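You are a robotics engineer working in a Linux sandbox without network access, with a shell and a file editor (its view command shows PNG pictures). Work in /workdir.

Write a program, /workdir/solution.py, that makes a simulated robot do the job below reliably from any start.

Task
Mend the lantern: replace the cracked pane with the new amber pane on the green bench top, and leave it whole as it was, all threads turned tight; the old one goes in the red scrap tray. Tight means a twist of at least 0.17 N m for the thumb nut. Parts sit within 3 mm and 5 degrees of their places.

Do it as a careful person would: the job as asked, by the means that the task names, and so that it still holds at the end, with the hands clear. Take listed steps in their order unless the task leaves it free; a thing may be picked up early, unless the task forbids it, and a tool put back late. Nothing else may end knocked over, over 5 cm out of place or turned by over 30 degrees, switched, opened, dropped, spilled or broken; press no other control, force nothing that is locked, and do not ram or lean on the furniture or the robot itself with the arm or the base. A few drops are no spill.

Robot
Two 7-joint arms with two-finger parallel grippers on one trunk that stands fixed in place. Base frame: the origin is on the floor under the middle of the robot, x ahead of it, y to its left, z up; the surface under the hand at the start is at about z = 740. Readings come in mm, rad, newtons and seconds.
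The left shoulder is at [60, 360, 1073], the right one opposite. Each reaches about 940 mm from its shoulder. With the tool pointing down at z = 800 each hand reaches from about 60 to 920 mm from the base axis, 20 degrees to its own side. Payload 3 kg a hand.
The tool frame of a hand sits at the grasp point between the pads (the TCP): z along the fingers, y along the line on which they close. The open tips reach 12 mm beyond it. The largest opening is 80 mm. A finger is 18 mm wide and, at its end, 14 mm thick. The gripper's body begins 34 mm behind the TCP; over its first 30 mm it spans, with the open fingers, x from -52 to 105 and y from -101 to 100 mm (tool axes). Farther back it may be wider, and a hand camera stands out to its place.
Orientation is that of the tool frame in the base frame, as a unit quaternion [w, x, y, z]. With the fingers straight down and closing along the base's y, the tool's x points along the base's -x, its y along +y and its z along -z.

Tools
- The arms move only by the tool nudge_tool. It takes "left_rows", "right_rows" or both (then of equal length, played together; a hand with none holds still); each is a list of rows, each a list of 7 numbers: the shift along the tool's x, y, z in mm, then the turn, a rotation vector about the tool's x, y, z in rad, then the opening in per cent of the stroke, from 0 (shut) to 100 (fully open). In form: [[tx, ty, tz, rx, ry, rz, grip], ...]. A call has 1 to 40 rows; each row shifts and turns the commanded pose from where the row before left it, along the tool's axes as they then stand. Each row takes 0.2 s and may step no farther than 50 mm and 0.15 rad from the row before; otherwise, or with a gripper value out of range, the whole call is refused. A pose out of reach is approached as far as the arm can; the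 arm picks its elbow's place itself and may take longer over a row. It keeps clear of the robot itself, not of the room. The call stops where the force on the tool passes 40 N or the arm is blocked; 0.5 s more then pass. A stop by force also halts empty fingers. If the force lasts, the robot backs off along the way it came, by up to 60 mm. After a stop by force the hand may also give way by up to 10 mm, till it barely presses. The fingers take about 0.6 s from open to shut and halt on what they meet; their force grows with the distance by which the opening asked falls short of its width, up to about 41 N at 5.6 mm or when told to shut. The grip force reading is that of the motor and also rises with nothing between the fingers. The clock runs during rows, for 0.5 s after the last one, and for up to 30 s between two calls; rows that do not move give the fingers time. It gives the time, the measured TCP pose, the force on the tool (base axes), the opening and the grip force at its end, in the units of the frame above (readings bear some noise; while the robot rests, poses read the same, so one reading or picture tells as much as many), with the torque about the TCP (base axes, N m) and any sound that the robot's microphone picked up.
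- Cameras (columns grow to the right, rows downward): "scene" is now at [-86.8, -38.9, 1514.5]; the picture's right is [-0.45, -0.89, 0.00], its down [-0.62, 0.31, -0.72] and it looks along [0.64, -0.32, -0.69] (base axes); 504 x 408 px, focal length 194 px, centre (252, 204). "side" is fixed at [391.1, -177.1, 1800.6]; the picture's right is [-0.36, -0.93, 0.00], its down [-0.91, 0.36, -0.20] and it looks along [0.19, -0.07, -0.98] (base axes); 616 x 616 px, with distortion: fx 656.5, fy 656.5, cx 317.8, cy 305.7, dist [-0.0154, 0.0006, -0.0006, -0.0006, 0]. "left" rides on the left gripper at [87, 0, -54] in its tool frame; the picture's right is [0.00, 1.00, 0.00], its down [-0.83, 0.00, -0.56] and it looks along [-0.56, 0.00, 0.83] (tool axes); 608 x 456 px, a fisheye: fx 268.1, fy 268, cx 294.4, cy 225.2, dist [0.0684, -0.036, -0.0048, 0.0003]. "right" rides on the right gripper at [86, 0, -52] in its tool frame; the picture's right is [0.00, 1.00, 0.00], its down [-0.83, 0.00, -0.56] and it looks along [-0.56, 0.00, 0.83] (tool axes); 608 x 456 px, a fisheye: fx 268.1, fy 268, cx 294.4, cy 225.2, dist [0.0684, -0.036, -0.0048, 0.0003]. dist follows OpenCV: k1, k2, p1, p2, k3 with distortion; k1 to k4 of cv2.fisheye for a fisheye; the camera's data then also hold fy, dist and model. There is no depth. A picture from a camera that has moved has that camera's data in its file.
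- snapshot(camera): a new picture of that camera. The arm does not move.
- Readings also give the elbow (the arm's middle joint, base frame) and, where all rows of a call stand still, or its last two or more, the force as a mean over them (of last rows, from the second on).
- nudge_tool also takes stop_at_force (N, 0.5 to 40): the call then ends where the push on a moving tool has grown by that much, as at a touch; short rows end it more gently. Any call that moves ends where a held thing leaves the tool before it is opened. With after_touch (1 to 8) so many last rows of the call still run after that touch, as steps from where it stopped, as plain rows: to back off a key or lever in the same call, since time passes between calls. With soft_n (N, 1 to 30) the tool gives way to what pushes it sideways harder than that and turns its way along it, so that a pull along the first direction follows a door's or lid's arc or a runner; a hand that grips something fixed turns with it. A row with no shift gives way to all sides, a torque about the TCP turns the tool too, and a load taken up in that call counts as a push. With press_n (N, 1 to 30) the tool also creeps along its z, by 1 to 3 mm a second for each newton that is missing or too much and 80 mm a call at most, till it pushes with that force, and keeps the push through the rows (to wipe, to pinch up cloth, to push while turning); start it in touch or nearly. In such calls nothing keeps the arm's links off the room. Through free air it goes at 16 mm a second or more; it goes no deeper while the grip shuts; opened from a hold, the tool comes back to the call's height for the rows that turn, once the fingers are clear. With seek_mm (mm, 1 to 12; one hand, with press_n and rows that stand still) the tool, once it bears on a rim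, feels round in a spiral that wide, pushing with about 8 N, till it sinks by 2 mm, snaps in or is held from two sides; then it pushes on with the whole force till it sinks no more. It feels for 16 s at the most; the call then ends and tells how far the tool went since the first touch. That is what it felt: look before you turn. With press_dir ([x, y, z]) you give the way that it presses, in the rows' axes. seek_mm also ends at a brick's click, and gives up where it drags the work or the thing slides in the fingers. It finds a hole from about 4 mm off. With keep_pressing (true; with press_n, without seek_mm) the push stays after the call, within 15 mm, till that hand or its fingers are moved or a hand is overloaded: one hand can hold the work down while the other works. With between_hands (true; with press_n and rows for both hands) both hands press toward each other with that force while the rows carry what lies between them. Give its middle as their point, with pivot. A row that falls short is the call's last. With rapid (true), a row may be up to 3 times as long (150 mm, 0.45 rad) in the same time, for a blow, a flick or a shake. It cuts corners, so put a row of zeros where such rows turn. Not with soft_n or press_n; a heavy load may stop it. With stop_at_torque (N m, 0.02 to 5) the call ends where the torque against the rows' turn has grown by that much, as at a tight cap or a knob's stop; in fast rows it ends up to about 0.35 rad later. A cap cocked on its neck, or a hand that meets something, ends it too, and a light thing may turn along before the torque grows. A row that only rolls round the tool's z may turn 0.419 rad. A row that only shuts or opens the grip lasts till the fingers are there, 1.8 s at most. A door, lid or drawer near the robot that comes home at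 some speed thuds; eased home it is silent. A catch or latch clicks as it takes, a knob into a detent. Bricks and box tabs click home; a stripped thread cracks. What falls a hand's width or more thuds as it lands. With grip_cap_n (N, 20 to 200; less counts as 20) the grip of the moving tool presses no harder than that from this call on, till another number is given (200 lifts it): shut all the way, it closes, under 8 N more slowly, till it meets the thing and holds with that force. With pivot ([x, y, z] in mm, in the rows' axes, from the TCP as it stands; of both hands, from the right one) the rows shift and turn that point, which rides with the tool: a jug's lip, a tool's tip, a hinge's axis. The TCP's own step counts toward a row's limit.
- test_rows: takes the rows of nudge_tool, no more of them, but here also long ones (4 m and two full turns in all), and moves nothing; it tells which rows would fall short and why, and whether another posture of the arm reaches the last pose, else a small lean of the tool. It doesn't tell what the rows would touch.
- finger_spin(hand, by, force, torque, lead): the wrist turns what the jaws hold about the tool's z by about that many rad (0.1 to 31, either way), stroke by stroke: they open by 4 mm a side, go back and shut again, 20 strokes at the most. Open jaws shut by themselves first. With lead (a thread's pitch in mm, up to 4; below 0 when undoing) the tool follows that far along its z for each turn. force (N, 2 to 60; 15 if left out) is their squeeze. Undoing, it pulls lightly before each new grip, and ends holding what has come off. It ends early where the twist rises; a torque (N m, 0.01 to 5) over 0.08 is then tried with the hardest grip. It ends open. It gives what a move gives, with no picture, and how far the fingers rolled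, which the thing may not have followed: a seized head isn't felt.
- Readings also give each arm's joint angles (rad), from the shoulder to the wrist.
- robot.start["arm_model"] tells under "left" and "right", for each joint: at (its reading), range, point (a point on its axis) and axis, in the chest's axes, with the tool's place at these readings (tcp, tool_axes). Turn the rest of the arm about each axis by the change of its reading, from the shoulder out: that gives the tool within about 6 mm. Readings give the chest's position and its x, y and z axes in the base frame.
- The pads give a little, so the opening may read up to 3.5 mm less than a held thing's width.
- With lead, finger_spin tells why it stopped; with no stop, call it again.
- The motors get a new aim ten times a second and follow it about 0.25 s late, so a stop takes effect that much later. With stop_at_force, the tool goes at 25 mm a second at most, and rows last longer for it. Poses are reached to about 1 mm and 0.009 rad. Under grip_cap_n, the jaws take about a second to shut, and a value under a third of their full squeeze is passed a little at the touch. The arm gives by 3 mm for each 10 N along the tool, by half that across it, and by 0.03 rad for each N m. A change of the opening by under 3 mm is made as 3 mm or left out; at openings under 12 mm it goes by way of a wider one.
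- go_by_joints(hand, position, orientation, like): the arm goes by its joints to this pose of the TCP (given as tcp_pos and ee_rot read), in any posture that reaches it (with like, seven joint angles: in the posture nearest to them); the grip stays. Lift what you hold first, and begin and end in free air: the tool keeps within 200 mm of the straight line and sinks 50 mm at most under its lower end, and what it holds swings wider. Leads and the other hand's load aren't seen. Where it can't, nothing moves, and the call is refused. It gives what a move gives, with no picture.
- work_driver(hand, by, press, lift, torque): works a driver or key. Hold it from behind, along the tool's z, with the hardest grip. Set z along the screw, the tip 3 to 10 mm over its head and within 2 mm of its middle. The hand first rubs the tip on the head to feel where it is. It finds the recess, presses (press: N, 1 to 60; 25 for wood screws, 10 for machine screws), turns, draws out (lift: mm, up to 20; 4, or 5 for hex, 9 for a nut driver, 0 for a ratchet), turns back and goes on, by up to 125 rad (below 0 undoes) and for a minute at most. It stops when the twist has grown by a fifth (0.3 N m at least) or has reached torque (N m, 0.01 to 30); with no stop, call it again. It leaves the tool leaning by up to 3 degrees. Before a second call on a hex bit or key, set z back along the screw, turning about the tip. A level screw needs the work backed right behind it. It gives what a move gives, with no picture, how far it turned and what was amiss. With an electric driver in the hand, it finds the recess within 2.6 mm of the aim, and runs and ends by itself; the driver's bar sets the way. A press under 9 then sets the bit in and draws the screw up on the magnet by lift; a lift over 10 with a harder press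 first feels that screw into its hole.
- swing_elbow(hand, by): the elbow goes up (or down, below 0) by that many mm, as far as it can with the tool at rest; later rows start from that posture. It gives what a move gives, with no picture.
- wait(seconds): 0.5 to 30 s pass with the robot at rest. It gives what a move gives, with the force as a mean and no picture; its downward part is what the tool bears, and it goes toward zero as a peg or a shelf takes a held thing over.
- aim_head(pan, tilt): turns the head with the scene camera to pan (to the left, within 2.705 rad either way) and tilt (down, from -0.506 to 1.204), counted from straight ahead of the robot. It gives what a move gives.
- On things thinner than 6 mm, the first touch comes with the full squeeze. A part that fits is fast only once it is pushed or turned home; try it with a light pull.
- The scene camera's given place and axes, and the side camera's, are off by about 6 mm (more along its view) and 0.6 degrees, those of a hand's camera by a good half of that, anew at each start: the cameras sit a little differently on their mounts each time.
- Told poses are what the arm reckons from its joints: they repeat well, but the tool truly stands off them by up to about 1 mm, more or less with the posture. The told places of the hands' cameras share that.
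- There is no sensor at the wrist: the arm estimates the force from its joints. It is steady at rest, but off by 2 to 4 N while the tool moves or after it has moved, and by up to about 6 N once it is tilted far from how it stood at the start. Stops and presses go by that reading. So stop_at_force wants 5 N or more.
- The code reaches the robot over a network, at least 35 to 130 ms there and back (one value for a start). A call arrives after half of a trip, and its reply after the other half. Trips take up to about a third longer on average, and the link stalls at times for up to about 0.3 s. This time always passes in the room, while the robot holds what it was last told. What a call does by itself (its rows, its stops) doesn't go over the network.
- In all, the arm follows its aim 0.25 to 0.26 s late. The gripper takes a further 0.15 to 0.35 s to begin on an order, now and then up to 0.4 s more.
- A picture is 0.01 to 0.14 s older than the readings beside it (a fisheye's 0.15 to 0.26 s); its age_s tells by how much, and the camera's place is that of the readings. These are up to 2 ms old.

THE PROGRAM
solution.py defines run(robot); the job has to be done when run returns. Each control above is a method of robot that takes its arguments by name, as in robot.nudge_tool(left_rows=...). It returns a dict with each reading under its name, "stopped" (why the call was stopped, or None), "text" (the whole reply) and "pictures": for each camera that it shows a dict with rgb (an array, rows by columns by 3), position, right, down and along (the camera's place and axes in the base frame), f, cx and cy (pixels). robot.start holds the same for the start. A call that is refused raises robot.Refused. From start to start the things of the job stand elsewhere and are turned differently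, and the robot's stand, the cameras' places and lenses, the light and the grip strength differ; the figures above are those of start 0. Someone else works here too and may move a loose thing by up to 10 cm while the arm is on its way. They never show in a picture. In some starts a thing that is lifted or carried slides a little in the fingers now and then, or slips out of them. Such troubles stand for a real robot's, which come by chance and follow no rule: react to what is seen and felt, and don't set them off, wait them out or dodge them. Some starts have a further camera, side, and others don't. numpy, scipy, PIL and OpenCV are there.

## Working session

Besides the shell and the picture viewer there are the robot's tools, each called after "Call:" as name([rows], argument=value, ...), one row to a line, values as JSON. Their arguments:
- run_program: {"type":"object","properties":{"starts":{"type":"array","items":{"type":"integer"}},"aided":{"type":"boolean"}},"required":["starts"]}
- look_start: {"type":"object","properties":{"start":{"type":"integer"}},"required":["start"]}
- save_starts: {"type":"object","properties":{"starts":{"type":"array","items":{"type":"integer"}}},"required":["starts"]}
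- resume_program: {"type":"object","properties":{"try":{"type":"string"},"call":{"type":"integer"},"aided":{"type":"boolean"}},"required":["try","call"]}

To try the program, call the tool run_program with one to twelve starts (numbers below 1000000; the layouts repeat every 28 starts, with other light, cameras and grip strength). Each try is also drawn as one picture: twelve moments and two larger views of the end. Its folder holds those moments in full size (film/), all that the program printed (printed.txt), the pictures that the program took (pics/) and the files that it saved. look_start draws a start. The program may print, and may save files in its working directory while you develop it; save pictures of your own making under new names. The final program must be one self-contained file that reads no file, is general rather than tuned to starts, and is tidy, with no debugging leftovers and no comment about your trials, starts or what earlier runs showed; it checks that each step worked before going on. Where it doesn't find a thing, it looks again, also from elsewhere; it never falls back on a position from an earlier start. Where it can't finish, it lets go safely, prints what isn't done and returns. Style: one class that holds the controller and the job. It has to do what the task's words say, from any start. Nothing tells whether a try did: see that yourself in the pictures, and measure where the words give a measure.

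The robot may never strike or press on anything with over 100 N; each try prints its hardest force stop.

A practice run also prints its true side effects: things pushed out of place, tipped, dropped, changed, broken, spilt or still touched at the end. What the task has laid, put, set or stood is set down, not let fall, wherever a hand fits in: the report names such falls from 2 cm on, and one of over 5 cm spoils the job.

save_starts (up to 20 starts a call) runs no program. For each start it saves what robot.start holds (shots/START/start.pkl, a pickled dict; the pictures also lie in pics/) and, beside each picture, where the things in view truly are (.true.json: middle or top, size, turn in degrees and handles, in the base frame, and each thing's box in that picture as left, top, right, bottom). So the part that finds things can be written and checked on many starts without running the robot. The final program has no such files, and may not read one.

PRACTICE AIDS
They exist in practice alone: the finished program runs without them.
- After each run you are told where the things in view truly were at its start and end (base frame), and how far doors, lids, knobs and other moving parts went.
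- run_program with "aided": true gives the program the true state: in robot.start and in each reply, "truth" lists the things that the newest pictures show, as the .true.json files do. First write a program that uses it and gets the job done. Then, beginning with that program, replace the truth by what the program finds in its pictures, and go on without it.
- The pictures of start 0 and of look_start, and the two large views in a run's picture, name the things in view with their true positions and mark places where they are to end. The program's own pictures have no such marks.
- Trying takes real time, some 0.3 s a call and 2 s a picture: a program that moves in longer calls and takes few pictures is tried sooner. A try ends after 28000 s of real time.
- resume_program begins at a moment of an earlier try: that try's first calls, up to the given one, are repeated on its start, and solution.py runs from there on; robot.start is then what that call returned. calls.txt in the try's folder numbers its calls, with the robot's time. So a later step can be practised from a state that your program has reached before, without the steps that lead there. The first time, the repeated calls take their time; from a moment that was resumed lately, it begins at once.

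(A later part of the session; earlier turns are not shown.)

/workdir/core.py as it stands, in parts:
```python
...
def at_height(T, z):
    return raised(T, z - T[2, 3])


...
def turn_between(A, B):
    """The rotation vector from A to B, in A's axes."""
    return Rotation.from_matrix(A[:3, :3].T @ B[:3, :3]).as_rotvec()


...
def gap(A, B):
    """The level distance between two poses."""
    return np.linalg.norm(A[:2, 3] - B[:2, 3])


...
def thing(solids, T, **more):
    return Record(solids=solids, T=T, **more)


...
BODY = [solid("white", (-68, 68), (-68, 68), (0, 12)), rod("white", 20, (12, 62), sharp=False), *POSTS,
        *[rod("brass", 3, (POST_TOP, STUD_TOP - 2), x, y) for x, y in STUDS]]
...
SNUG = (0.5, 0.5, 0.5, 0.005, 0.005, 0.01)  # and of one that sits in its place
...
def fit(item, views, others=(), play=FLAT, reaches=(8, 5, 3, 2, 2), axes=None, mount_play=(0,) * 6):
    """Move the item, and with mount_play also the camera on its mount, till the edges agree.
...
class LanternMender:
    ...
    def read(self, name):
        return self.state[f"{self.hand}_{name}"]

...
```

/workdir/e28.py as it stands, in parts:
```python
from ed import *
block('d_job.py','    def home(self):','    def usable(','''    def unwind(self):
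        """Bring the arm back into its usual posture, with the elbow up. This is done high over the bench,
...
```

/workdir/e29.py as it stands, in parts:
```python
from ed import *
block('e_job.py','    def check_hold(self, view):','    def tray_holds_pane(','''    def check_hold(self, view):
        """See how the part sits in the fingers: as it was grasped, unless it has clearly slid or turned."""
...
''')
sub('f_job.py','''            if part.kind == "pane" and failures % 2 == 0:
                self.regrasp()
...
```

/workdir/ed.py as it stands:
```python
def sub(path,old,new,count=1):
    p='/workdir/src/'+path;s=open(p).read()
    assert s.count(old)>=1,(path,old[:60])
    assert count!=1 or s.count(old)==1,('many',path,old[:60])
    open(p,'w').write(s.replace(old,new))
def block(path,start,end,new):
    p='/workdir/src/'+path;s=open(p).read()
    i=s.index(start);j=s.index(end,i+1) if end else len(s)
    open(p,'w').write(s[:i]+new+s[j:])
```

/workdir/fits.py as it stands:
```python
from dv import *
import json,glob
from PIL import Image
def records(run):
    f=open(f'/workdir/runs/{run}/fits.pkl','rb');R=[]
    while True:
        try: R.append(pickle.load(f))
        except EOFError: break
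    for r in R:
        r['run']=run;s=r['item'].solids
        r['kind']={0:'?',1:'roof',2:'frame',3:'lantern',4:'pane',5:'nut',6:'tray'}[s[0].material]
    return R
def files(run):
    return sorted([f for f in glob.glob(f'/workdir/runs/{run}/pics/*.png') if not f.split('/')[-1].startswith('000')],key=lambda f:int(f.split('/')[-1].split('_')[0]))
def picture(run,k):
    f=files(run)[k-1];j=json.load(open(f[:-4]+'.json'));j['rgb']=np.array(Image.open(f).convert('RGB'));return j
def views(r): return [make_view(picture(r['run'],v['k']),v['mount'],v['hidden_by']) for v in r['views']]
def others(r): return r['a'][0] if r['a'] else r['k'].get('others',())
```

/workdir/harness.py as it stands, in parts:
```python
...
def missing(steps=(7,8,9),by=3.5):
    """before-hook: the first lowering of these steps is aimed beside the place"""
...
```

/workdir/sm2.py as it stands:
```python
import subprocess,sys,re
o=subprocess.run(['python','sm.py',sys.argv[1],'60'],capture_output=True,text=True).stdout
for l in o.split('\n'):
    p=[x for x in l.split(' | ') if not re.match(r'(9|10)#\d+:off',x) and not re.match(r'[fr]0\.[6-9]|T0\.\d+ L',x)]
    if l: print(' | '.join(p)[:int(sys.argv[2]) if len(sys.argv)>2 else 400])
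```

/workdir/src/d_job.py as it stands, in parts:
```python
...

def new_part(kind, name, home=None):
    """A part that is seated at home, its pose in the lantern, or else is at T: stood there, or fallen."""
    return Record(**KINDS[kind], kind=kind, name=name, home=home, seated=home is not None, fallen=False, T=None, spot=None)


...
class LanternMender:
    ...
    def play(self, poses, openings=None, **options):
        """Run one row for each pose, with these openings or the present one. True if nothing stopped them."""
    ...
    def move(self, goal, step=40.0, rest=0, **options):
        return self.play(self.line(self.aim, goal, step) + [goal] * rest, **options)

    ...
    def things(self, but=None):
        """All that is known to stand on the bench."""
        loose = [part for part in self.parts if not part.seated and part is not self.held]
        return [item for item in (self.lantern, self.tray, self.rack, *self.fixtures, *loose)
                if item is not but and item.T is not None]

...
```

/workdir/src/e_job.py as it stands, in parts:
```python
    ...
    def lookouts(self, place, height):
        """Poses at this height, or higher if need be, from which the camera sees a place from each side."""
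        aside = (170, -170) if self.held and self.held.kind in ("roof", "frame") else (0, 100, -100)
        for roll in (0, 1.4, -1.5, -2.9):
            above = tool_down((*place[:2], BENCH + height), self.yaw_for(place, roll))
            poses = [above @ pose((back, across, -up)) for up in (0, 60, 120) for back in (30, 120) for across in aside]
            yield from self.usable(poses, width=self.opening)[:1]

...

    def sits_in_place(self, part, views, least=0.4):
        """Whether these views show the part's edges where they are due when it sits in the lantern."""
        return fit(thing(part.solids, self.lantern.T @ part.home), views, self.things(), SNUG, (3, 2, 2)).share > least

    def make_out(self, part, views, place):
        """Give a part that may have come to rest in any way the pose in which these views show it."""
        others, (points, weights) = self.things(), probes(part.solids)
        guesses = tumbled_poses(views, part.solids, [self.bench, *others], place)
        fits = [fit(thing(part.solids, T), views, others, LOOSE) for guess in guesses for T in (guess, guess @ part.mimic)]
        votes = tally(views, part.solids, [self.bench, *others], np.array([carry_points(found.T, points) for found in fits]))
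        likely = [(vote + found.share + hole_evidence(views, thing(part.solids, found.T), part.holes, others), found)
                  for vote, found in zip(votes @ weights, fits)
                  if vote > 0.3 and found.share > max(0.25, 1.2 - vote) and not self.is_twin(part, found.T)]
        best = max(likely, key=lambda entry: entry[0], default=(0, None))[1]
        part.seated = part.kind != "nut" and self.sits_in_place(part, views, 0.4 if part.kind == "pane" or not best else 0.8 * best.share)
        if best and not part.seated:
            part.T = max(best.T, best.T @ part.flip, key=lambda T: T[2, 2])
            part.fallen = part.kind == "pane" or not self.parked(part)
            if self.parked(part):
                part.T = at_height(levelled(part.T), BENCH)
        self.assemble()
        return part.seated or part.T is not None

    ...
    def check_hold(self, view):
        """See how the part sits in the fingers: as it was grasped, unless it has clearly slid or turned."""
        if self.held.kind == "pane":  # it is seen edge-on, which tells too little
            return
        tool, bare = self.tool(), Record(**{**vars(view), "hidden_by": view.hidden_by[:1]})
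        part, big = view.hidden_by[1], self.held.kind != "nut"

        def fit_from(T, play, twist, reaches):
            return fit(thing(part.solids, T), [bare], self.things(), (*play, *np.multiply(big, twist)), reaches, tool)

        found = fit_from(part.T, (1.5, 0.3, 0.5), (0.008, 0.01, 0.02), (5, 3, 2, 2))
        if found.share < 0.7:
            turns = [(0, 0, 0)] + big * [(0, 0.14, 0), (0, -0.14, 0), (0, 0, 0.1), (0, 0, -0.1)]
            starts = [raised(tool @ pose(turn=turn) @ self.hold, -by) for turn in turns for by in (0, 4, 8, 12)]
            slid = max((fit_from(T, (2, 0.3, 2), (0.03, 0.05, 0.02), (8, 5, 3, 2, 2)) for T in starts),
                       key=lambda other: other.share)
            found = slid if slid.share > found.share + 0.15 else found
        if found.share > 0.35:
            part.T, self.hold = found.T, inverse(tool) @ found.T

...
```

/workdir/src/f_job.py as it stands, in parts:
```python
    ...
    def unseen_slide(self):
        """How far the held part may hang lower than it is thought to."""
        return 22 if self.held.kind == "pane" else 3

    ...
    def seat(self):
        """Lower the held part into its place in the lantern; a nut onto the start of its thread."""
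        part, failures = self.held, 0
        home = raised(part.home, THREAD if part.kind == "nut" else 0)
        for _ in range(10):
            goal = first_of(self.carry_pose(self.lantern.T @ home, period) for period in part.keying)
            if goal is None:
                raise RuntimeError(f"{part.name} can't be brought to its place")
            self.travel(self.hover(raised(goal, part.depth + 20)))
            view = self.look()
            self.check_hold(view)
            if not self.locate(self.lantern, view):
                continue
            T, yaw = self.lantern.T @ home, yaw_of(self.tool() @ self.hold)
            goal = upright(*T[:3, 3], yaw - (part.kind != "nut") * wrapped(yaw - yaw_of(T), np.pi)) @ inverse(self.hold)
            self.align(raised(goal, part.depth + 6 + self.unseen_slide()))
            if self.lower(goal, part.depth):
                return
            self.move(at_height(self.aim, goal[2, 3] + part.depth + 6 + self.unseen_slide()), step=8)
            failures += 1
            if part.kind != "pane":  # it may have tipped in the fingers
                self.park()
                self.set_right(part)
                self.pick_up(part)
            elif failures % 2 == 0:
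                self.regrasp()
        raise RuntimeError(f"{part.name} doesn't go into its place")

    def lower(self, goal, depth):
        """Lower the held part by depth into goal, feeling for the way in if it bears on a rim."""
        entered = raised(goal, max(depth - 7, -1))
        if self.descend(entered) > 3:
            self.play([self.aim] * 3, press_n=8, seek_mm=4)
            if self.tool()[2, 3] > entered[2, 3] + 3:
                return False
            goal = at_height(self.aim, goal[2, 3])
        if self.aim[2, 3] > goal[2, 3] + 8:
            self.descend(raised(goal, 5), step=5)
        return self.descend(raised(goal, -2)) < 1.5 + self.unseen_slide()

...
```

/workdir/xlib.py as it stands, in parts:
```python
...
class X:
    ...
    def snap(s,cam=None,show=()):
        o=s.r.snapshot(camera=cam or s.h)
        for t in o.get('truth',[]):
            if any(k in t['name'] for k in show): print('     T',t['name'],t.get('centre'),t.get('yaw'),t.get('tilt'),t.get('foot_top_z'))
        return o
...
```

```bash
cd /workdir && cat > t50.py <<'E'
from fits import *
import sys,time,core,re
from core import *
res=[]
for d in sorted(glob.glob('runs/06[0-9]_start*/fits.pkl')+glob.glob('runs/05[5-9]_start*/fits.pkl')):
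    run=d.split('/')[1]
    try: R=records(run)
    except Exception as e: continue
    t=open(f'runs/{run}/log.txt').read()
    for m in re.finditer(r'#(\d+) snap[^\n]*\n((?:    (?:fit|search)[^\n]*\n)+)    SITS (frame|roof) 1v (\S+)',t):
        rs=[r for r in R if r['views'][0]['n']==int(m[1]) and r['kind']=='lantern']
        if not rs: continue
        r=max(rs,key=lambda r:r['r'].share);v=views(r);T=r['r'].T;S=r['item'].solids
        rest=thing(S[len(BODY):],T)
        f=fit(thing(BODY,T),v,[rest,*others(r)],SNUG,(3,2,2))
        g=fit(thing(BODY,T),v,[rest,*others(r)],(3,3,0,0,0,.05),(8,5,3,2,2))
        res.append((m[3],round(f.share,2),f.count,run,round(rs[0]['r'].share,2),m[4],round(g.share,2),round(gap(g.T,T),1),round(float(np.degrees(turn_between(g.T,T)[2])),1)))
for k in('frame','roof'):
    A=sorted([x for x in res if x[0]==k]);print(k,len(A),np.percentile([x[1] for x in A],[10,50,90]))
    for a in A[:6]: print('  ',*a)
    print('  worst gap',*[a[3:] for a in sorted(A,key=lambda a:-a[7])[:4]],sep='\n    ')
E
python t50.py
```

```text
frame 53 [0.64 0.77 0.82]
   frame 0.19 32 064_start206 0.22 0.69 0.3 2.5 3.5
   frame 0.61 98 063_start213 0.65 0.81 0.52 0.9 0.5
   frame 0.61 99 056_start134 0.68 0.84 0.63 1.0 -0.6
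   frame 0.63 104 063_start204 0.65 0.82 0.59 0.4 0.2
   frame 0.64 101 059_start143 0.67 0.82 0.62 0.4 0.1
   frame 0.64 103 055_start122 0.64 0.71 0.61 0.4 0.4
  worst gap
    ('064_start206', np.float64(0.22), '0.69', np.float64(0.3), np.float64(2.5), 3.5)
    ('055_start119', np.float64(0.63), '0.78', np.float64(0.56), np.float64(1.4), 0.4)
    ('056_start128', np.float64(0.72), '0.86', np.float64(0.73), np.float64(1.1), -0.2)
    ('056_start134', np.float64(0.68), '0.84', np.float64(0.63), np.float64(1.0), -0.6)
roof 51 [0.76 0.84 0.89]
   roof 0.71 90 060_start148 0.67 0.81 0.7 0.5 -0.3
   roof 0.72 104 056_start136 0.71 0.77 0.72 0.5 -0.0
   roof 0.75 108 055_start115 0.75 0.92 0.64 1.1 -0.4
   roof 0.76 97 056_start138 0.74 0.84 0.72 0.2 -0.3
   roof 0.76 97 059_start143 0.69 0.72 0.73 0.4 0.0
   roof 0.76 131 055_start122 0.69 0.88 0.76 0.8 0.1
  worst gap
    ('056_start135', np.float64(0.81), '0.85', np.float64(0.85), np.float64(1.3), 0.1)
    ('060_start170', np.float64(0.71), '0.84', np.float64(0.81), np.float64(1.2), -0.1)
    ('060_start173', np.float64(0.67), '0.74', np.float64(0.85), np.float64(1.2), -0.3)
    ('055_start115', np.float64(0.75), '0.92', np.float64(0.64), np.float64(1.1), -0.4)
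```

```bash
cd /workdir && cat > e30.py <<'E'
from ed import *
block('e_job.py','    def sits_in_place(','    def make_out(','''    def sits_in_place(self, part, views, least=0.4):
        """Whether these views show the edges of both the part and the lantern's body where they are due."""
        seated, body = thing(part.solids, self.lantern.T @ part.home), thing(BODY, self.lantern.T)
        return all(fit(item, views, [seated, *self.things()], SNUG, (3, 2, 2)).share > share
                   for item, share in ((seated, least), (body, 0.35)))

''')
sub('e_job.py','''part, big = view.hidden_by[1], self.held.kind != "nut"''','''part, broad = view.hidden_by[1], self.held.kind in BROAD''')
sub('e_job.py','np.multiply(big, twist)','np.multiply(broad, twist)')
sub('e_job.py','''            turns = [(0, 0, 0)] + big * [(0, 0.14, 0), (0, -0.14, 0), (0, 0, 0.1), (0, 0, -0.1)]
''','''            turns = [(0, 0, 0)] + broad * [(0, 0, 0.1), (0, 0, -0.1), *((0, tip, 0) for tip in (-0.3, -0.15, 0.15, 0.3))]
''')
sub('e_job.py','self.held.kind in ("roof", "frame")','self.held.kind in BROAD')
sub('d_job.py','''

def new_part(''','''BROAD = ("roof", "frame")  # these hide much from the camera, and tip in the fingers when they bear on a stud


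def new_part(''')
sub('f_job.py','''            self.move(at_height(self.aim, goal[2, 3] + part.depth + 6 + self.unseen_slide()), step=8)
''','''            self.move(at_height(self.aim, goal[2, 3] + part.depth + 45), step=8)
''')
sub('f_job.py','''        """Lower the held part by depth into goal, feeling for the way in if it bears on a rim."""''','''        """Lower the held part by depth into goal. If a small one bears on a rim, feel for the way in."""''')
sub('f_job.py','''            self.play([self.aim] * 3, press_n=8, seek_mm=4)
''','''            if self.held.kind in BROAD:
                return False
            self.play([self.aim] * 3, press_n=8, seek_mm=4)
''')
E
python e30.py && ./build.sh && cat > ev.sh <<'E'
#!/bin/bash
grep '^ [<>]\|FORCED\|EXC\|== \|HELD\|hold \|seek\|SITS\|MADE' runs/$1/log.txt | sed 's/ q7 .*E\[[^]]*\]//'| grep -v 'dragged\|check_hold\|> lower\|> lift\|set_right\|let_go\|stroke_r' | cut -c1-${W:-110}
E
chmod +x ev.sh; ./rs.sh 063_start206 6 9 "missing()"
```

```text
== step 6 put in the new pane call 195 t 411 real 498 cpu 28
```

Call:
resume_program(try="063_start206", call=195, aided=true)

```text
start 206: the program ran to its end; ended at 758 s after 219 calls; force stops 0; side effects: none; picture: runs/065_start206/film.png
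truly, at the start (base frame, mm): white lantern middle [616.0, 270.0, 807.0], turned -9.0 degrees; amber pane middle [565.0, 278.0, 795.0], turned 81.0 degrees; amber pane middle [668.0, 262.0, 795.0], turned 81.0 degrees; amber pane middle [866.0, 11.0, 791.0], turned -45.0 degrees; lantern frame middle [616.0, 270.0, 847.0], turned -9.0 degrees; lantern roof middle [616.0, 270.0, 878.0], turned -9.0 degrees; thumb nut middle [557.0, 227.0, 871.0], turned -9.0 degrees; thumb nut middle [676.0, 313.0, 871.0], turned -9.0 degrees; cracked pane middle [608.0, 219.0, 795.0], turned -9.0 degrees; red scrap tray top [772.0, -61.0, 744.0], turned 120.0 degrees; leaflet middle [700.0, 452.0, 885.0], turned -44.0 degrees; red scrap tray middle [772.0, -61.0, 752.0], turned 120.0 degrees; light switch rocker middle [520.0, 732.0, 1193.0], turned to 7.0 degrees (shut -7.0, open 7.0)
truly, at the end (base frame, mm): white lantern middle [621.0, 267.0, 807.0], turned -10.0 degrees; amber pane middle [570.0, 275.0, 795.0], turned 81.0 degrees; amber pane middle [612.0, 215.0, 795.0], turned -10.0 degrees; lantern frame middle [621.0, 267.0, 847.0], turned -9.0 degrees; lantern roof middle [621.0, 267.0, 878.0], turned -9.0 degrees; thumb nut middle [561.0, 224.0, 871.0], turned 121.0 degrees; thumb nut middle [481.0, 181.0, 751.0], turned 140.0 degrees; cracked pane middle [768.0, -63.0, 746.0], turned -60.0 degrees; red scrap tray top [768.0, -63.0, 744.0], turned 120.0 degrees; leaflet middle [700.0, 452.0, 885.0], turned -44.0 degrees; red scrap tray middle [768.0, -63.0, 752.0], turned 120.0 degrees
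truly, parts that move: light switch rocker turns from -7 (shut) to 7 (open) degrees: 7 at the start, 7 to 7 on the way, 7 at the end
The lantern is mended.
```

```bash
cd /workdir && ./ev.sh 065_start206
```

```text
== step 6 put in the new pane call 195 t 411 real 0 cpu 1
 > take the new pane
 > regrasp
    hold [ 3.62 -0.   83.41] [0.701, -0.0, 3.062]
 > seat
    hold [-0.75  0.   79.2 ] [0.0, -0.0, 3.142]
 < lower True
    SITS pane 1v 0.52 n22
== step 7 put on the frame call 225 t 465 real 43 cpu 5
 > take the frame
 > unwind
 > seat
    hold [ 0.06 52.27 13.45] [0.0, 0.0, -0.001]
  FORCED miss
 < lower False
 > park
    hold [-0.02 52.28 13.25] [-0.001, 0.006, 0.0]
 > take the frame
    hold [ 0.21 52.59 14.35] [-0.001, -0.006, 0.0]
 < lower True
    SITS frame 1v 0.69 n229
== step 8 put on the roof call 265 t 530 real 87 cpu 9
 > take the roof
 > seat
    hold [-0.03  0.06 41.68] [0.0, -0.003, 0.007]
  FORCED miss
 < lower False
 > park
    hold [ 0.08  0.48 41.65] [-0.005, -0.006, 0.005]
 > take the roof
    hold [ 0.02  0.22 41.05] [-0.002, -0.002, -0.004]
 < lower True
    SITS roof 1v 0.84 n154
== step 9 screw on the first nut call 302 t 584 real 125 cpu 12
 > take a thumb nut
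 > seat
    hold [-0.24  0.16 15.55] [0.0, -0.0, 0.0]
  FORCED miss
  #315 [617] 3 {'press_n': 8, 'seek_mm': 4} p[561.2, 224.2, 882.4] F[0.5, -1.0, 0.9] Mz0.06 w23.3 the left too
 < lower True
 > screw_down
== end call 414 t 758 real 349 cpu 39
```

```bash
cd /workdir && cat > solution.py <<'E'
import sys;sys.path.insert(0,"/workdir")
import harness
def run(robot):
    harness.run(robot,before=harness.missing(by=2.7))
E
```

```text
(no output)
```

Call:
run_program(starts=[196,197,198,199,202,203,210,211,212,216], aided=true)

```text
start 196: the program ran to its end; ended at 995 s after 582 calls; force stops 0; side effects: none; picture: runs/066_start196/film.png
truly, at the start (base frame, mm): white lantern middle [621.0, -303.0, 807.0], turned -50.0 degrees; amber pane middle [588.0, -264.0, 795.0], turned 40.0 degrees; amber pane middle [620.0, -505.0, 791.0], turned -90.0 degrees; lantern frame middle [621.0, -303.0, 847.0], turned -50.0 degrees; lantern roof middle [621.0, -303.0, 878.0], turned -50.0 degrees; thumb nut middle [548.0, -297.0, 871.0], turned -50.0 degrees; thumb nut middle [695.0, -309.0, 871.0], turned -50.0 degrees; cracked pane middle [582.0, -337.0, 795.0], turned -50.0 degrees; red scrap tray top [480.0, -520.0, 744.0], turned -90.0 degrees; red scrap tray middle [480.0, -520.0, 752.0], turned -90.0 degrees
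truly, at the end (base frame, mm): white lantern middle [628.0, -295.0, 807.0], turned -60.0 degrees; amber pane middle [601.0, -250.0, 795.0], turned 30.0 degrees; amber pane middle [583.0, -322.0, 795.0], turned -60.0 degrees; lantern frame middle [628.0, -295.0, 847.0], turned -60.0 degrees; lantern roof middle [628.0, -295.0, 878.0], turned -60.0 degrees; thumb nut middle [557.0, -276.0, 871.0], turned -29.0 degrees; thumb nut middle [699.0, -314.0, 871.0], turned 116.0 degrees; cracked pane middle [482.0, -513.0, 746.0], turned -15.0 degrees; red scrap tray top [480.0, -520.0, 744.0], turned -90.0 degrees; red scrap tray middle [480.0, -520.0, 752.0], turned -90.0 degrees
The lantern is mended.

start 197: the program ran to its end; ended at 806 s after 426 calls; force stops 0; side effects: none; picture: runs/066_start197/film.png
truly, at the start (base frame, mm): white lantern middle [561.0, -233.0, 807.0], turned -142.0 degrees; amber pane middle [593.0, -273.0, 795.0], turned -142.0 degrees; amber pane middle [520.0, -265.0, 795.0], turned -52.0 degrees; amber pane middle [620.0, -555.0, 791.0], turned -90.0 degrees; lantern frame middle [561.0, -233.0, 847.0], turned -142.0 degrees; lantern roof middle [561.0, -233.0, 878.0], turned -142.0 degrees; thumb nut middle [569.0, -160.0, 871.0], turned -142.0 degrees; thumb nut middle [552.0, -306.0, 871.0], turned -142.0 degrees; cracked pane middle [528.0, -192.0, 795.0], turned -142.0 degrees; red scrap tray top [480.0, -570.0, 744.0], turned -90.0 degrees; red scrap tray middle [480.0, -570.0, 752.0], turned -90.0 degrees; leaflet middle [772.0, -77.0, 885.0], turned -89.0 degrees
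truly, at the end (base frame, mm): white lantern middle [559.0, -233.0, 807.0], turned -141.0 degrees; amber pane middle [592.0, -274.0, 795.0], turned -141.0 degrees; amber pane middle [518.0, -266.0, 795.0], turned -51.0 degrees; amber pane middle [526.0, -193.0, 795.0], turned 39.0 degrees; lantern frame middle [558.0, -233.0, 847.0], turned -141.0 degrees; lantern roof middle [558.0, -234.0, 878.0], turned -141.0 degrees; thumb nut middle [567.0, -160.0, 871.0], turned -86.0 degrees; thumb nut middle [551.0, -307.0, 871.0], turned -72.0 degrees; cracked pane middle [484.0, -565.0, 746.0], turned 165.0 degrees; red scrap tray top [480.0, -570.0, 744.0], turned -90.0 degrees
The lantern is mended.

start 198: the program ran to its end; ended at 841 s after 428 calls; force stops 0; side effects: none; picture: runs/066_start198/film.png
truly, at the start (base frame, mm): white lantern middle [512.0, -215.0, 807.0], turned -75.0 degrees; amber pane middle [562.0, -202.0, 795.0], turned -75.0 degrees; amber pane middle [498.0, -165.0, 795.0], turned 15.0 degrees; amber pane middle [525.0, -266.0, 795.0], turned 15.0 degrees; amber pane middle [620.0, -555.0, 791.0], turned -90.0 degrees; lantern frame middle [512.0, -215.0, 847.0], turned -75.0 degrees; lantern roof middle [512.0, -215.0, 878.0], turned -75.0 degrees; thumb nut middle [448.0, -178.0, 871.0], turned -75.0 degrees; thumb nut middle [575.0, -252.0, 871.0], turned -75.0 degrees; cracked pane middle [461.0, -229.0, 795.0], turned -75.0 degrees; red scrap tray top [477.0, -440.0, 744.0], turned 138.0 degrees; red scrap tray middle [477.0, -440.0, 752.0], turned 138.0 degrees
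truly, at the end (base frame, mm): white lantern middle [517.0, -214.0, 807.0], turned -83.0 degrees; amber pane middle [569.0, -207.0, 795.0], turned -83.0 degrees; amber pane middle [511.0, -162.0, 795.0], turned 7.0 degrees; amber pane middle [465.0, -221.0, 795.0], turned -83.0 degrees; lantern frame middle [517.0, -213.0, 847.0], turned -83.0 degrees; lantern roof middle [517.0, -214.0, 878.0], turned -83.0 degrees; thumb nut middle [459.0, -169.0, 871.0], turned -76.0 degrees; thumb nut middle [575.0, -259.0, 871.0], turned -67.0 degrees; cracked pane middle [473.0, -449.0, 746.0], turned -27.0 degrees; red scrap tray top [477.0, -440.0, 744.0], turned 138.0 degrees; red scrap tray middle [477.0, -440.0, 752.0], turned 138.0 degrees
The lantern is mended.

start 199: the program ran to its end; ended at 861 s after 459 calls; force stops 0; side effects: none; picture: runs/066_start199/film.png
truly, at the start (base frame, mm): white lantern middle [443.0, -189.0, 807.0], turned -93.0 degrees; amber pane middle [446.0, -137.0, 795.0], turned -3.0 degrees; amber pane middle [441.0, -241.0, 795.0], turned -3.0 degrees; amber pane middle [520.0, -605.0, 791.0], turned -90.0 degrees; lantern frame middle [443.0, -189.0, 847.0], turned -93.0 degrees; lantern roof middle [443.0, -189.0, 878.0], turned -93.0 degrees; thumb nut middle [394.0, -135.0, 871.0], turned -93.0 degrees; thumb nut middle [493.0, -244.0, 871.0], turned -93.0 degrees; cracked pane middle [391.0, -187.0, 795.0], turned -93.0 degrees; red scrap tray top [502.0, -452.0, 744.0], turned 9.0 degrees; leaflet middle [696.0, -161.0, 885.0], turned -93.0 degrees; red scrap tray middle [502.0, -452.0, 752.0], turned 9.0 degrees
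truly, at the end (base frame, mm): white lantern middle [451.0, -188.0, 807.0], turned -99.0 degrees; amber pane middle [460.0, -137.0, 795.0], turned -9.0 degrees; amber pane middle [443.0, -239.0, 795.0], turned -9.0 degrees; amber pane middle [400.0, -181.0, 795.0], turned 81.0 degrees; lantern frame middle [451.0, -188.0, 847.0], turned -99.0 degrees; lantern roof middle [452.0, -188.0, 878.0], turned -99.0 degrees; thumb nut middle [408.0, -129.0, 871.0], turned -121.0 degrees; thumb nut middle [495.0, -248.0, 871.0], turned -94.0 degrees; cracked pane middle [503.0, -452.0, 746.0], turned 159.0 degrees; red scrap tray top [502.0, -452.0, 744.0], turned 9.0 degrees; red scrap tray middle [502.0, -452.0, 752.0], turned 9.0 degrees
The lantern is mended.

start 202: the program ran to its end; ended at 786 s after 410 calls; force stops 0; side effects: none; picture: runs/066_start202/film.png
truly, at the start (base frame, mm): white lantern middle [635.0, -247.0, 807.0], turned -119.0 degrees; amber pane middle [610.0, -292.0, 795.0], turned -29.0 degrees; amber pane middle [620.0, -555.0, 791.0], turned -90.0 degrees; lantern frame middle [635.0, -247.0, 847.0], turned -119.0 degrees; lantern roof middle [635.0, -247.0, 878.0], turned -119.0 degrees; thumb nut middle [615.0, -176.0, 871.0], turned -119.0 degrees; thumb nut middle [655.0, -317.0, 871.0], turned -119.0 degrees; cracked pane middle [590.0, -221.0, 795.0], turned -119.0 degrees; red scrap tray top [483.0, -490.0, 744.0], turned -20.0 degrees; red scrap tray middle [483.0, -490.0, 752.0], turned -20.0 degrees; leaflet middle [825.0, -91.0, 885.0], turned -90.0 degrees
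truly, at the end (base frame, mm): white lantern middle [634.0, -246.0, 807.0], turned -119.0 degrees; amber pane middle [609.0, -292.0, 795.0], turned -29.0 degrees; amber pane middle [589.0, -221.0, 795.0], turned 61.0 degrees; lantern frame middle [634.0, -246.0, 847.0], turned -119.0 degrees; lantern roof middle [634.0, -247.0, 878.0], turned -119.0 degrees; thumb nut middle [614.0, -175.0, 871.0], turned -52.0 degrees; thumb nut middle [654.0, -317.0, 871.0], turned -149.0 degrees; cracked pane middle [480.0, -498.0, 746.0], turned 160.0 degrees; red scrap tray top [483.0, -490.0, 744.0], turned -20.0 degrees; red scrap tray middle [483.0, -490.0, 752.0], turned -20.0 degrees
The lantern is mended.

start 203: the program ran to its end; ended at 927 s after 523 calls; force stops 0; side effects: none; picture: runs/066_start203/film.png
truly, at the start (base frame, mm): white lantern middle [422.0, -163.0, 807.0], turned -131.0 degrees; amber pane middle [461.0, -197.0, 795.0], turned -131.0 degrees; amber pane middle [387.0, -202.0, 795.0], turned -41.0 degrees; amber pane middle [520.0, -505.0, 791.0], turned -90.0 degrees; lantern frame middle [422.0, -163.0, 847.0], turned -131.0 degrees; lantern roof middle [422.0, -163.0, 878.0], turned -131.0 degrees; thumb nut middle [417.0, -89.0, 871.0], turned -131.0 degrees; thumb nut middle [426.0, -236.0, 871.0], turned -131.0 degrees; cracked pane middle [382.0, -129.0, 795.0], turned -131.0 degrees; red scrap tray top [392.0, -396.0, 744.0], turned 174.0 degrees; red scrap tray middle [392.0, -396.0, 752.0], turned 174.0 degrees; leaflet middle [686.0, -42.0, 885.0], turned -93.0 degrees
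truly, at the end (base frame, mm): white lantern middle [428.0, -163.0, 807.0], turned -139.0 degrees; amber pane middle [461.0, -202.0, 795.0], turned -139.0 degrees; amber pane middle [388.0, -197.0, 795.0], turned -49.0 degrees; amber pane middle [394.0, -124.0, 795.0], turned 41.0 degrees; lantern frame middle [427.0, -163.0, 847.0], turned -139.0 degrees; lantern roof middle [427.0, -163.0, 878.0], turned -139.0 degrees; thumb nut middle [434.0, -89.0, 871.0], turned -107.0 degrees; thumb nut middle [422.0, -236.0, 871.0], turned -83.0 degrees; cracked pane middle [398.0, -397.0, 746.0], turned 99.0 degrees; red scrap tray top [392.0, -396.0, 744.0], turned 174.0 degrees; red scrap tray middle [392.0, -396.0, 752.0], turned 174.0 degrees
truly, parts that move: light switch rocker turns from -7 (shut) to 7 (open) degrees: 7 at the start, 7 to 7 on the way, 7 at the end
The lantern is mended.

start 210: the program ran to its end; ended at 757 s after 377 calls; force stops 2, the hardest at 40 N; side effects: none; picture: runs/066_start210/film.png
truly, at the start (base frame, mm): white lantern middle [539.0, -212.0, 807.0], turned -75.0 degrees; amber pane middle [525.0, -162.0, 795.0], turned 15.0 degrees; amber pane middle [552.0, -262.0, 795.0], turned 15.0 degrees; amber pane middle [570.0, -555.0, 791.0], turned -90.0 degrees; lantern frame middle [539.0, -212.0, 847.0], turned -75.0 degrees; lantern roof middle [539.0, -212.0, 878.0], turned -75.0 degrees; thumb nut middle [475.0, -176.0, 871.0], turned -75.0 degrees; thumb nut middle [602.0, -248.0, 871.0], turned -75.0 degrees; cracked pane middle [488.0, -226.0, 795.0], turned -75.0 degrees; red scrap tray top [445.0, -496.0, 744.0], turned 168.0 degrees; red scrap tray middle [445.0, -496.0, 752.0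], turned 168.0 degrees; leaflet middle [734.0, -123.0, 885.0], turned -89.0 degrees
truly, at the end (base frame, mm): white lantern middle [749.0, -490.0, 807.0], turned 160.0 degrees; amber pane middle [731.0, -540.0, 795.0], turned 160.0 degrees; amber pane middle [797.0, -508.0, 795.0], turned -110.0 degrees; amber pane middle [699.0, -473.0, 795.0], turned -110.0 degrees; amber pane middle [765.0, -441.0, 795.0], turned 160.0 degrees; lantern frame middle [689.0, -673.0, 747.0], turned -120.0 degrees; lantern roof middle [499.0, -28.0, 764.0], turned -90.0 degrees; thumb nut middle [564.0, -348.0, 751.0], turned 68.0 degrees; thumb nut middle [404.0, -236.0, 751.0], turned -5.0 degrees; cracked pane middle [444.0, -501.0, 746.0], turned 2.0 degrees; red scrap tray top [445.0, -500.0, 744.0], turned 168.0 degrees; red scrap tray middle [445.0, -500.0, 752.0], turned 168.0 degrees; mold collar middle [510.0, -1055.0, 750.0], turned -92.0 degrees; mold half middle [427.0, -1010.0, 763.0], turned -88.0 degrees; mold half middle [359.0, -1009.0, 763.0], turned -96.0 degrees
truly, parts that move: light switch rocker turns from -7 (shut) to 7 (open) degrees: 7 at the start, 7 to 7 on the way, 7 at the end
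Stopped: the arm met something on its way. Not done: put on the frame, put on the roof, screw on the first nut, screw on the second nut, draw back.
The arm stays where it is: the frame slipped out of the fingers.

start 211: the program ran to its end; ended at 1002 s after 582 calls; force stops 0; side effects: none; picture: runs/066_start211/film.png
truly, at the start (base frame, mm): white lantern middle [593.0, -220.0, 807.0], turned -61.0 degrees; amber pane middle [638.0, -195.0, 795.0], turned -61.0 degrees; amber pane middle [568.0, -175.0, 795.0], turned 29.0 degrees; amber pane middle [618.0, -266.0, 795.0], turned 29.0 degrees; amber pane middle [570.0, -605.0, 791.0], turned -90.0 degrees; lantern frame middle [593.0, -220.0, 847.0], turned -61.0 degrees; lantern roof middle [593.0, -220.0, 878.0], turned -61.0 degrees; thumb nut middle [522.0, -200.0, 871.0], turned -61.0 degrees; thumb nut middle [664.0, -240.0, 871.0], turned -61.0 degrees; cracked pane middle [547.0, -246.0, 795.0], turned -61.0 degrees; red scrap tray top [423.0, -524.0, 744.0], turned -47.0 degrees; red scrap tray middle [423.0, -524.0, 752.0], turned -47.0 degrees
truly, at the end (base frame, mm): white lantern middle [597.0, -213.0, 807.0], turned -65.0 degrees; amber pane middle [644.0, -191.0, 795.0], turned -65.0 degrees; amber pane middle [574.0, -166.0, 795.0], turned 25.0 degrees; amber pane middle [549.0, -235.0, 795.0], turned -64.0 degrees; lantern frame middle [598.0, -214.0, 847.0], turned -64.0 degrees; lantern roof middle [597.0, -214.0, 878.0], turned -64.0 degrees; thumb nut middle [528.0, -189.0, 871.0], turned -56.0 degrees; thumb nut middle [666.0, -238.0, 871.0], turned 142.0 degrees; cracked pane middle [416.0, -530.0, 746.0], turned -48.0 degrees; red scrap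 tray top [423.0, -524.0, 744.0], turned -47.0 degrees; red scrap tray middle [423.0, -524.0, 752.0], turned -47.0 degrees
truly, parts that move: light switch rocker turns from -7 (shut) to 7 (open) degrees: 7 at the start, 7 to 7 on the way, 7 at the end
The lantern is mended.

start 212: the program ran to its end; ended at 915 s after 475 calls; force stops 0; side effects: none; picture: runs/066_start212/film.png
truly, at the start (base frame, mm): white lantern middle [528.0, -316.0, 807.0], turned -106.0 degrees; amber pane middle [542.0, -266.0, 795.0], turned -16.0 degrees; amber pane middle [513.0, -366.0, 795.0], turned -16.0 degrees; amber pane middle [620.0, -505.0, 791.0], turned -90.0 degrees; lantern frame middle [528.0, -316.0, 847.0], turned -106.0 degrees; lantern roof middle [528.0, -316.0, 878.0], turned -106.0 degrees; thumb nut middle [493.0, -251.0, 871.0], turned -106.0 degrees; thumb nut middle [563.0, -380.0, 871.0], turned -106.0 degrees; cracked pane middle [478.0, -301.0, 795.0], turned -106.0 degrees; red scrap tray top [480.0, -520.0, 744.0], turned -90.0 degrees; red scrap tray middle [480.0, -520.0, 752.0], turned -90.0 degrees
truly, at the end (base frame, mm): white lantern middle [527.0, -316.0, 807.0], turned -108.0 degrees; amber pane middle [543.0, -267.0, 795.0], turned -18.0 degrees; amber pane middle [511.0, -366.0, 795.0], turned -18.0 degrees; amber pane middle [477.0, -300.0, 795.0], turned 72.0 degrees; lantern frame middle [527.0, -316.0, 847.0], turned -108.0 degrees; lantern roof middle [527.0, -316.0, 878.0], turned 72.0 degrees; thumb nut middle [494.0, -250.0, 871.0], turned -121.0 degrees; thumb nut middle [560.0, -381.0, 871.0], turned -95.0 degrees; cracked pane middle [479.0, -526.0, 746.0], turned 165.0 degrees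; red scrap tray top [480.0, -520.0, 744.0], turned -90.0 degrees; red scrap tray middle [480.0, -520.0, 752.0], turned -90.0 degrees
The lantern is mended.

start 216: the program ran to its end; ended at 800 s after 423 calls; force stops 0; side effects: none; picture: runs/066_start216/film.png
truly, at the start (base frame, mm): white lantern middle [480.0, -256.0, 807.0], turned -119.0 degrees; amber pane middle [525.0, -281.0, 795.0], turned -119.0 degrees; amber pane middle [455.0, -302.0, 795.0], turned -29.0 degrees; amber pane middle [570.0, -605.0, 791.0], turned -90.0 degrees; lantern frame middle [480.0, -256.0, 847.0], turned -119.0 degrees; lantern roof middle [480.0, -256.0, 878.0], turned -119.0 degrees; thumb nut middle [459.0, -186.0, 871.0], turned -119.0 degrees; thumb nut middle [500.0, -327.0, 871.0], turned -119.0 degrees; cracked pane middle [434.0, -231.0, 795.0], turned -119.0 degrees; red scrap tray top [430.0, -620.0, 744.0], turned -90.0 degrees; red scrap tray middle [430.0, -620.0, 752.0], turned -90.0 degrees; leaflet middle [667.0, -238.0, 885.0], turned -93.0 degrees
truly, at the end (base frame, mm): white lantern middle [474.0, -255.0, 807.0], turned -125.0 degrees; amber pane middle [517.0, -285.0, 795.0], turned -125.0 degrees; amber pane middle [444.0, -298.0, 795.0], turned -35.0 degrees; amber pane middle [431.0, -226.0, 795.0], turned 55.0 degrees; lantern frame middle [473.0, -255.0, 847.0], turned -125.0 degrees; lantern roof middle [474.0, -256.0, 878.0], turned -125.0 degrees; thumb nut middle [461.0, -182.0, 871.0], turned -60.0 degrees; thumb nut middle [486.0, -327.0, 871.0], turned -120.0 degrees; cracked pane middle [431.0, -620.0, 746.0], turned 165.0 degrees; red scrap tray top [430.0, -620.0, 744.0], turned -90.0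 degrees; leaflet middle [667.0, -238.0, 885.0], turned -93.0 degrees
The lantern is mended.
```

```bash
cd /workdir; python sm2.py 066 420
```

```text
start196 3#148:off [ 0.69 -0.67 -3.6 ] tilt 1 0 | p0.73 | 7#224:lowerF | 8#262:lowerF | 9#300:seek 
start197 p0.82 | 7#186:lowerF | 8#224:lowerF | 9#262:seek 
start198 p0.57 | 7#181:lowerF | 8#221:lowerF | 9#260:seek | 10#354:seek 
start199 p0.34 | 6#174:Astray("the new pane doesn't sit in its place") put_on | p0.67 | 6#191:pane z796 e288.1 t0/90 q0.81 S | 7#204:lowerF | 9#264:seek
start202 p0.64 | 7#178:lowerF | 8#214:lowerF | 9#252:seek 
start203 p0.58 | 7#182:lowerF | 7#202:lowerF | 7#223:lowerF | 8#261:lowerF | 9#298:seek 
start210 p0.48 | 7#183:lowerF | 7#185:STOP40 | 7#185:('the arm met something on its way') put_on seat park | 7#186:STOP40 | 7#187:off [-0.41 -0.13 -3.93] tilt 17 0 | 7#203:lowerF | f0.12 | 7#229:frame z747 e1.1 t0/0 q1.78 | 7#236:off [ 0.62 1.13 -8.05] tilt 0 0 | 7#241:lowerF | 7#257:off [ 1.39 0.87 -4.09] tilt 0 0 | 7#261:lowerF | 7#277:off [ 0.82 0.97 -7.74] tilt 1 0 | 7#282:lowerF | 7#302:lowerF | 7#304:off [ 0.52
start211 p0.95 | 7#239:lowerF | 8#276:lowerF | 9#314:seek
start212 p0.62 | 7#186:lowerF | 8#222:lowerF | 8#224:off [ 0.85 0.78 -4.6 ] tilt 2 0 | 8#238:Astray('the roof slipped out of the fingers') put_on seat travel f | r0.27 | 8#255:roof z764 e0.7 t0/0 q1.71 | 9#283:seek 10
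start216 p0.62 | 7#180:lowerF | 8#216:lowerF | 9#254:seek
```

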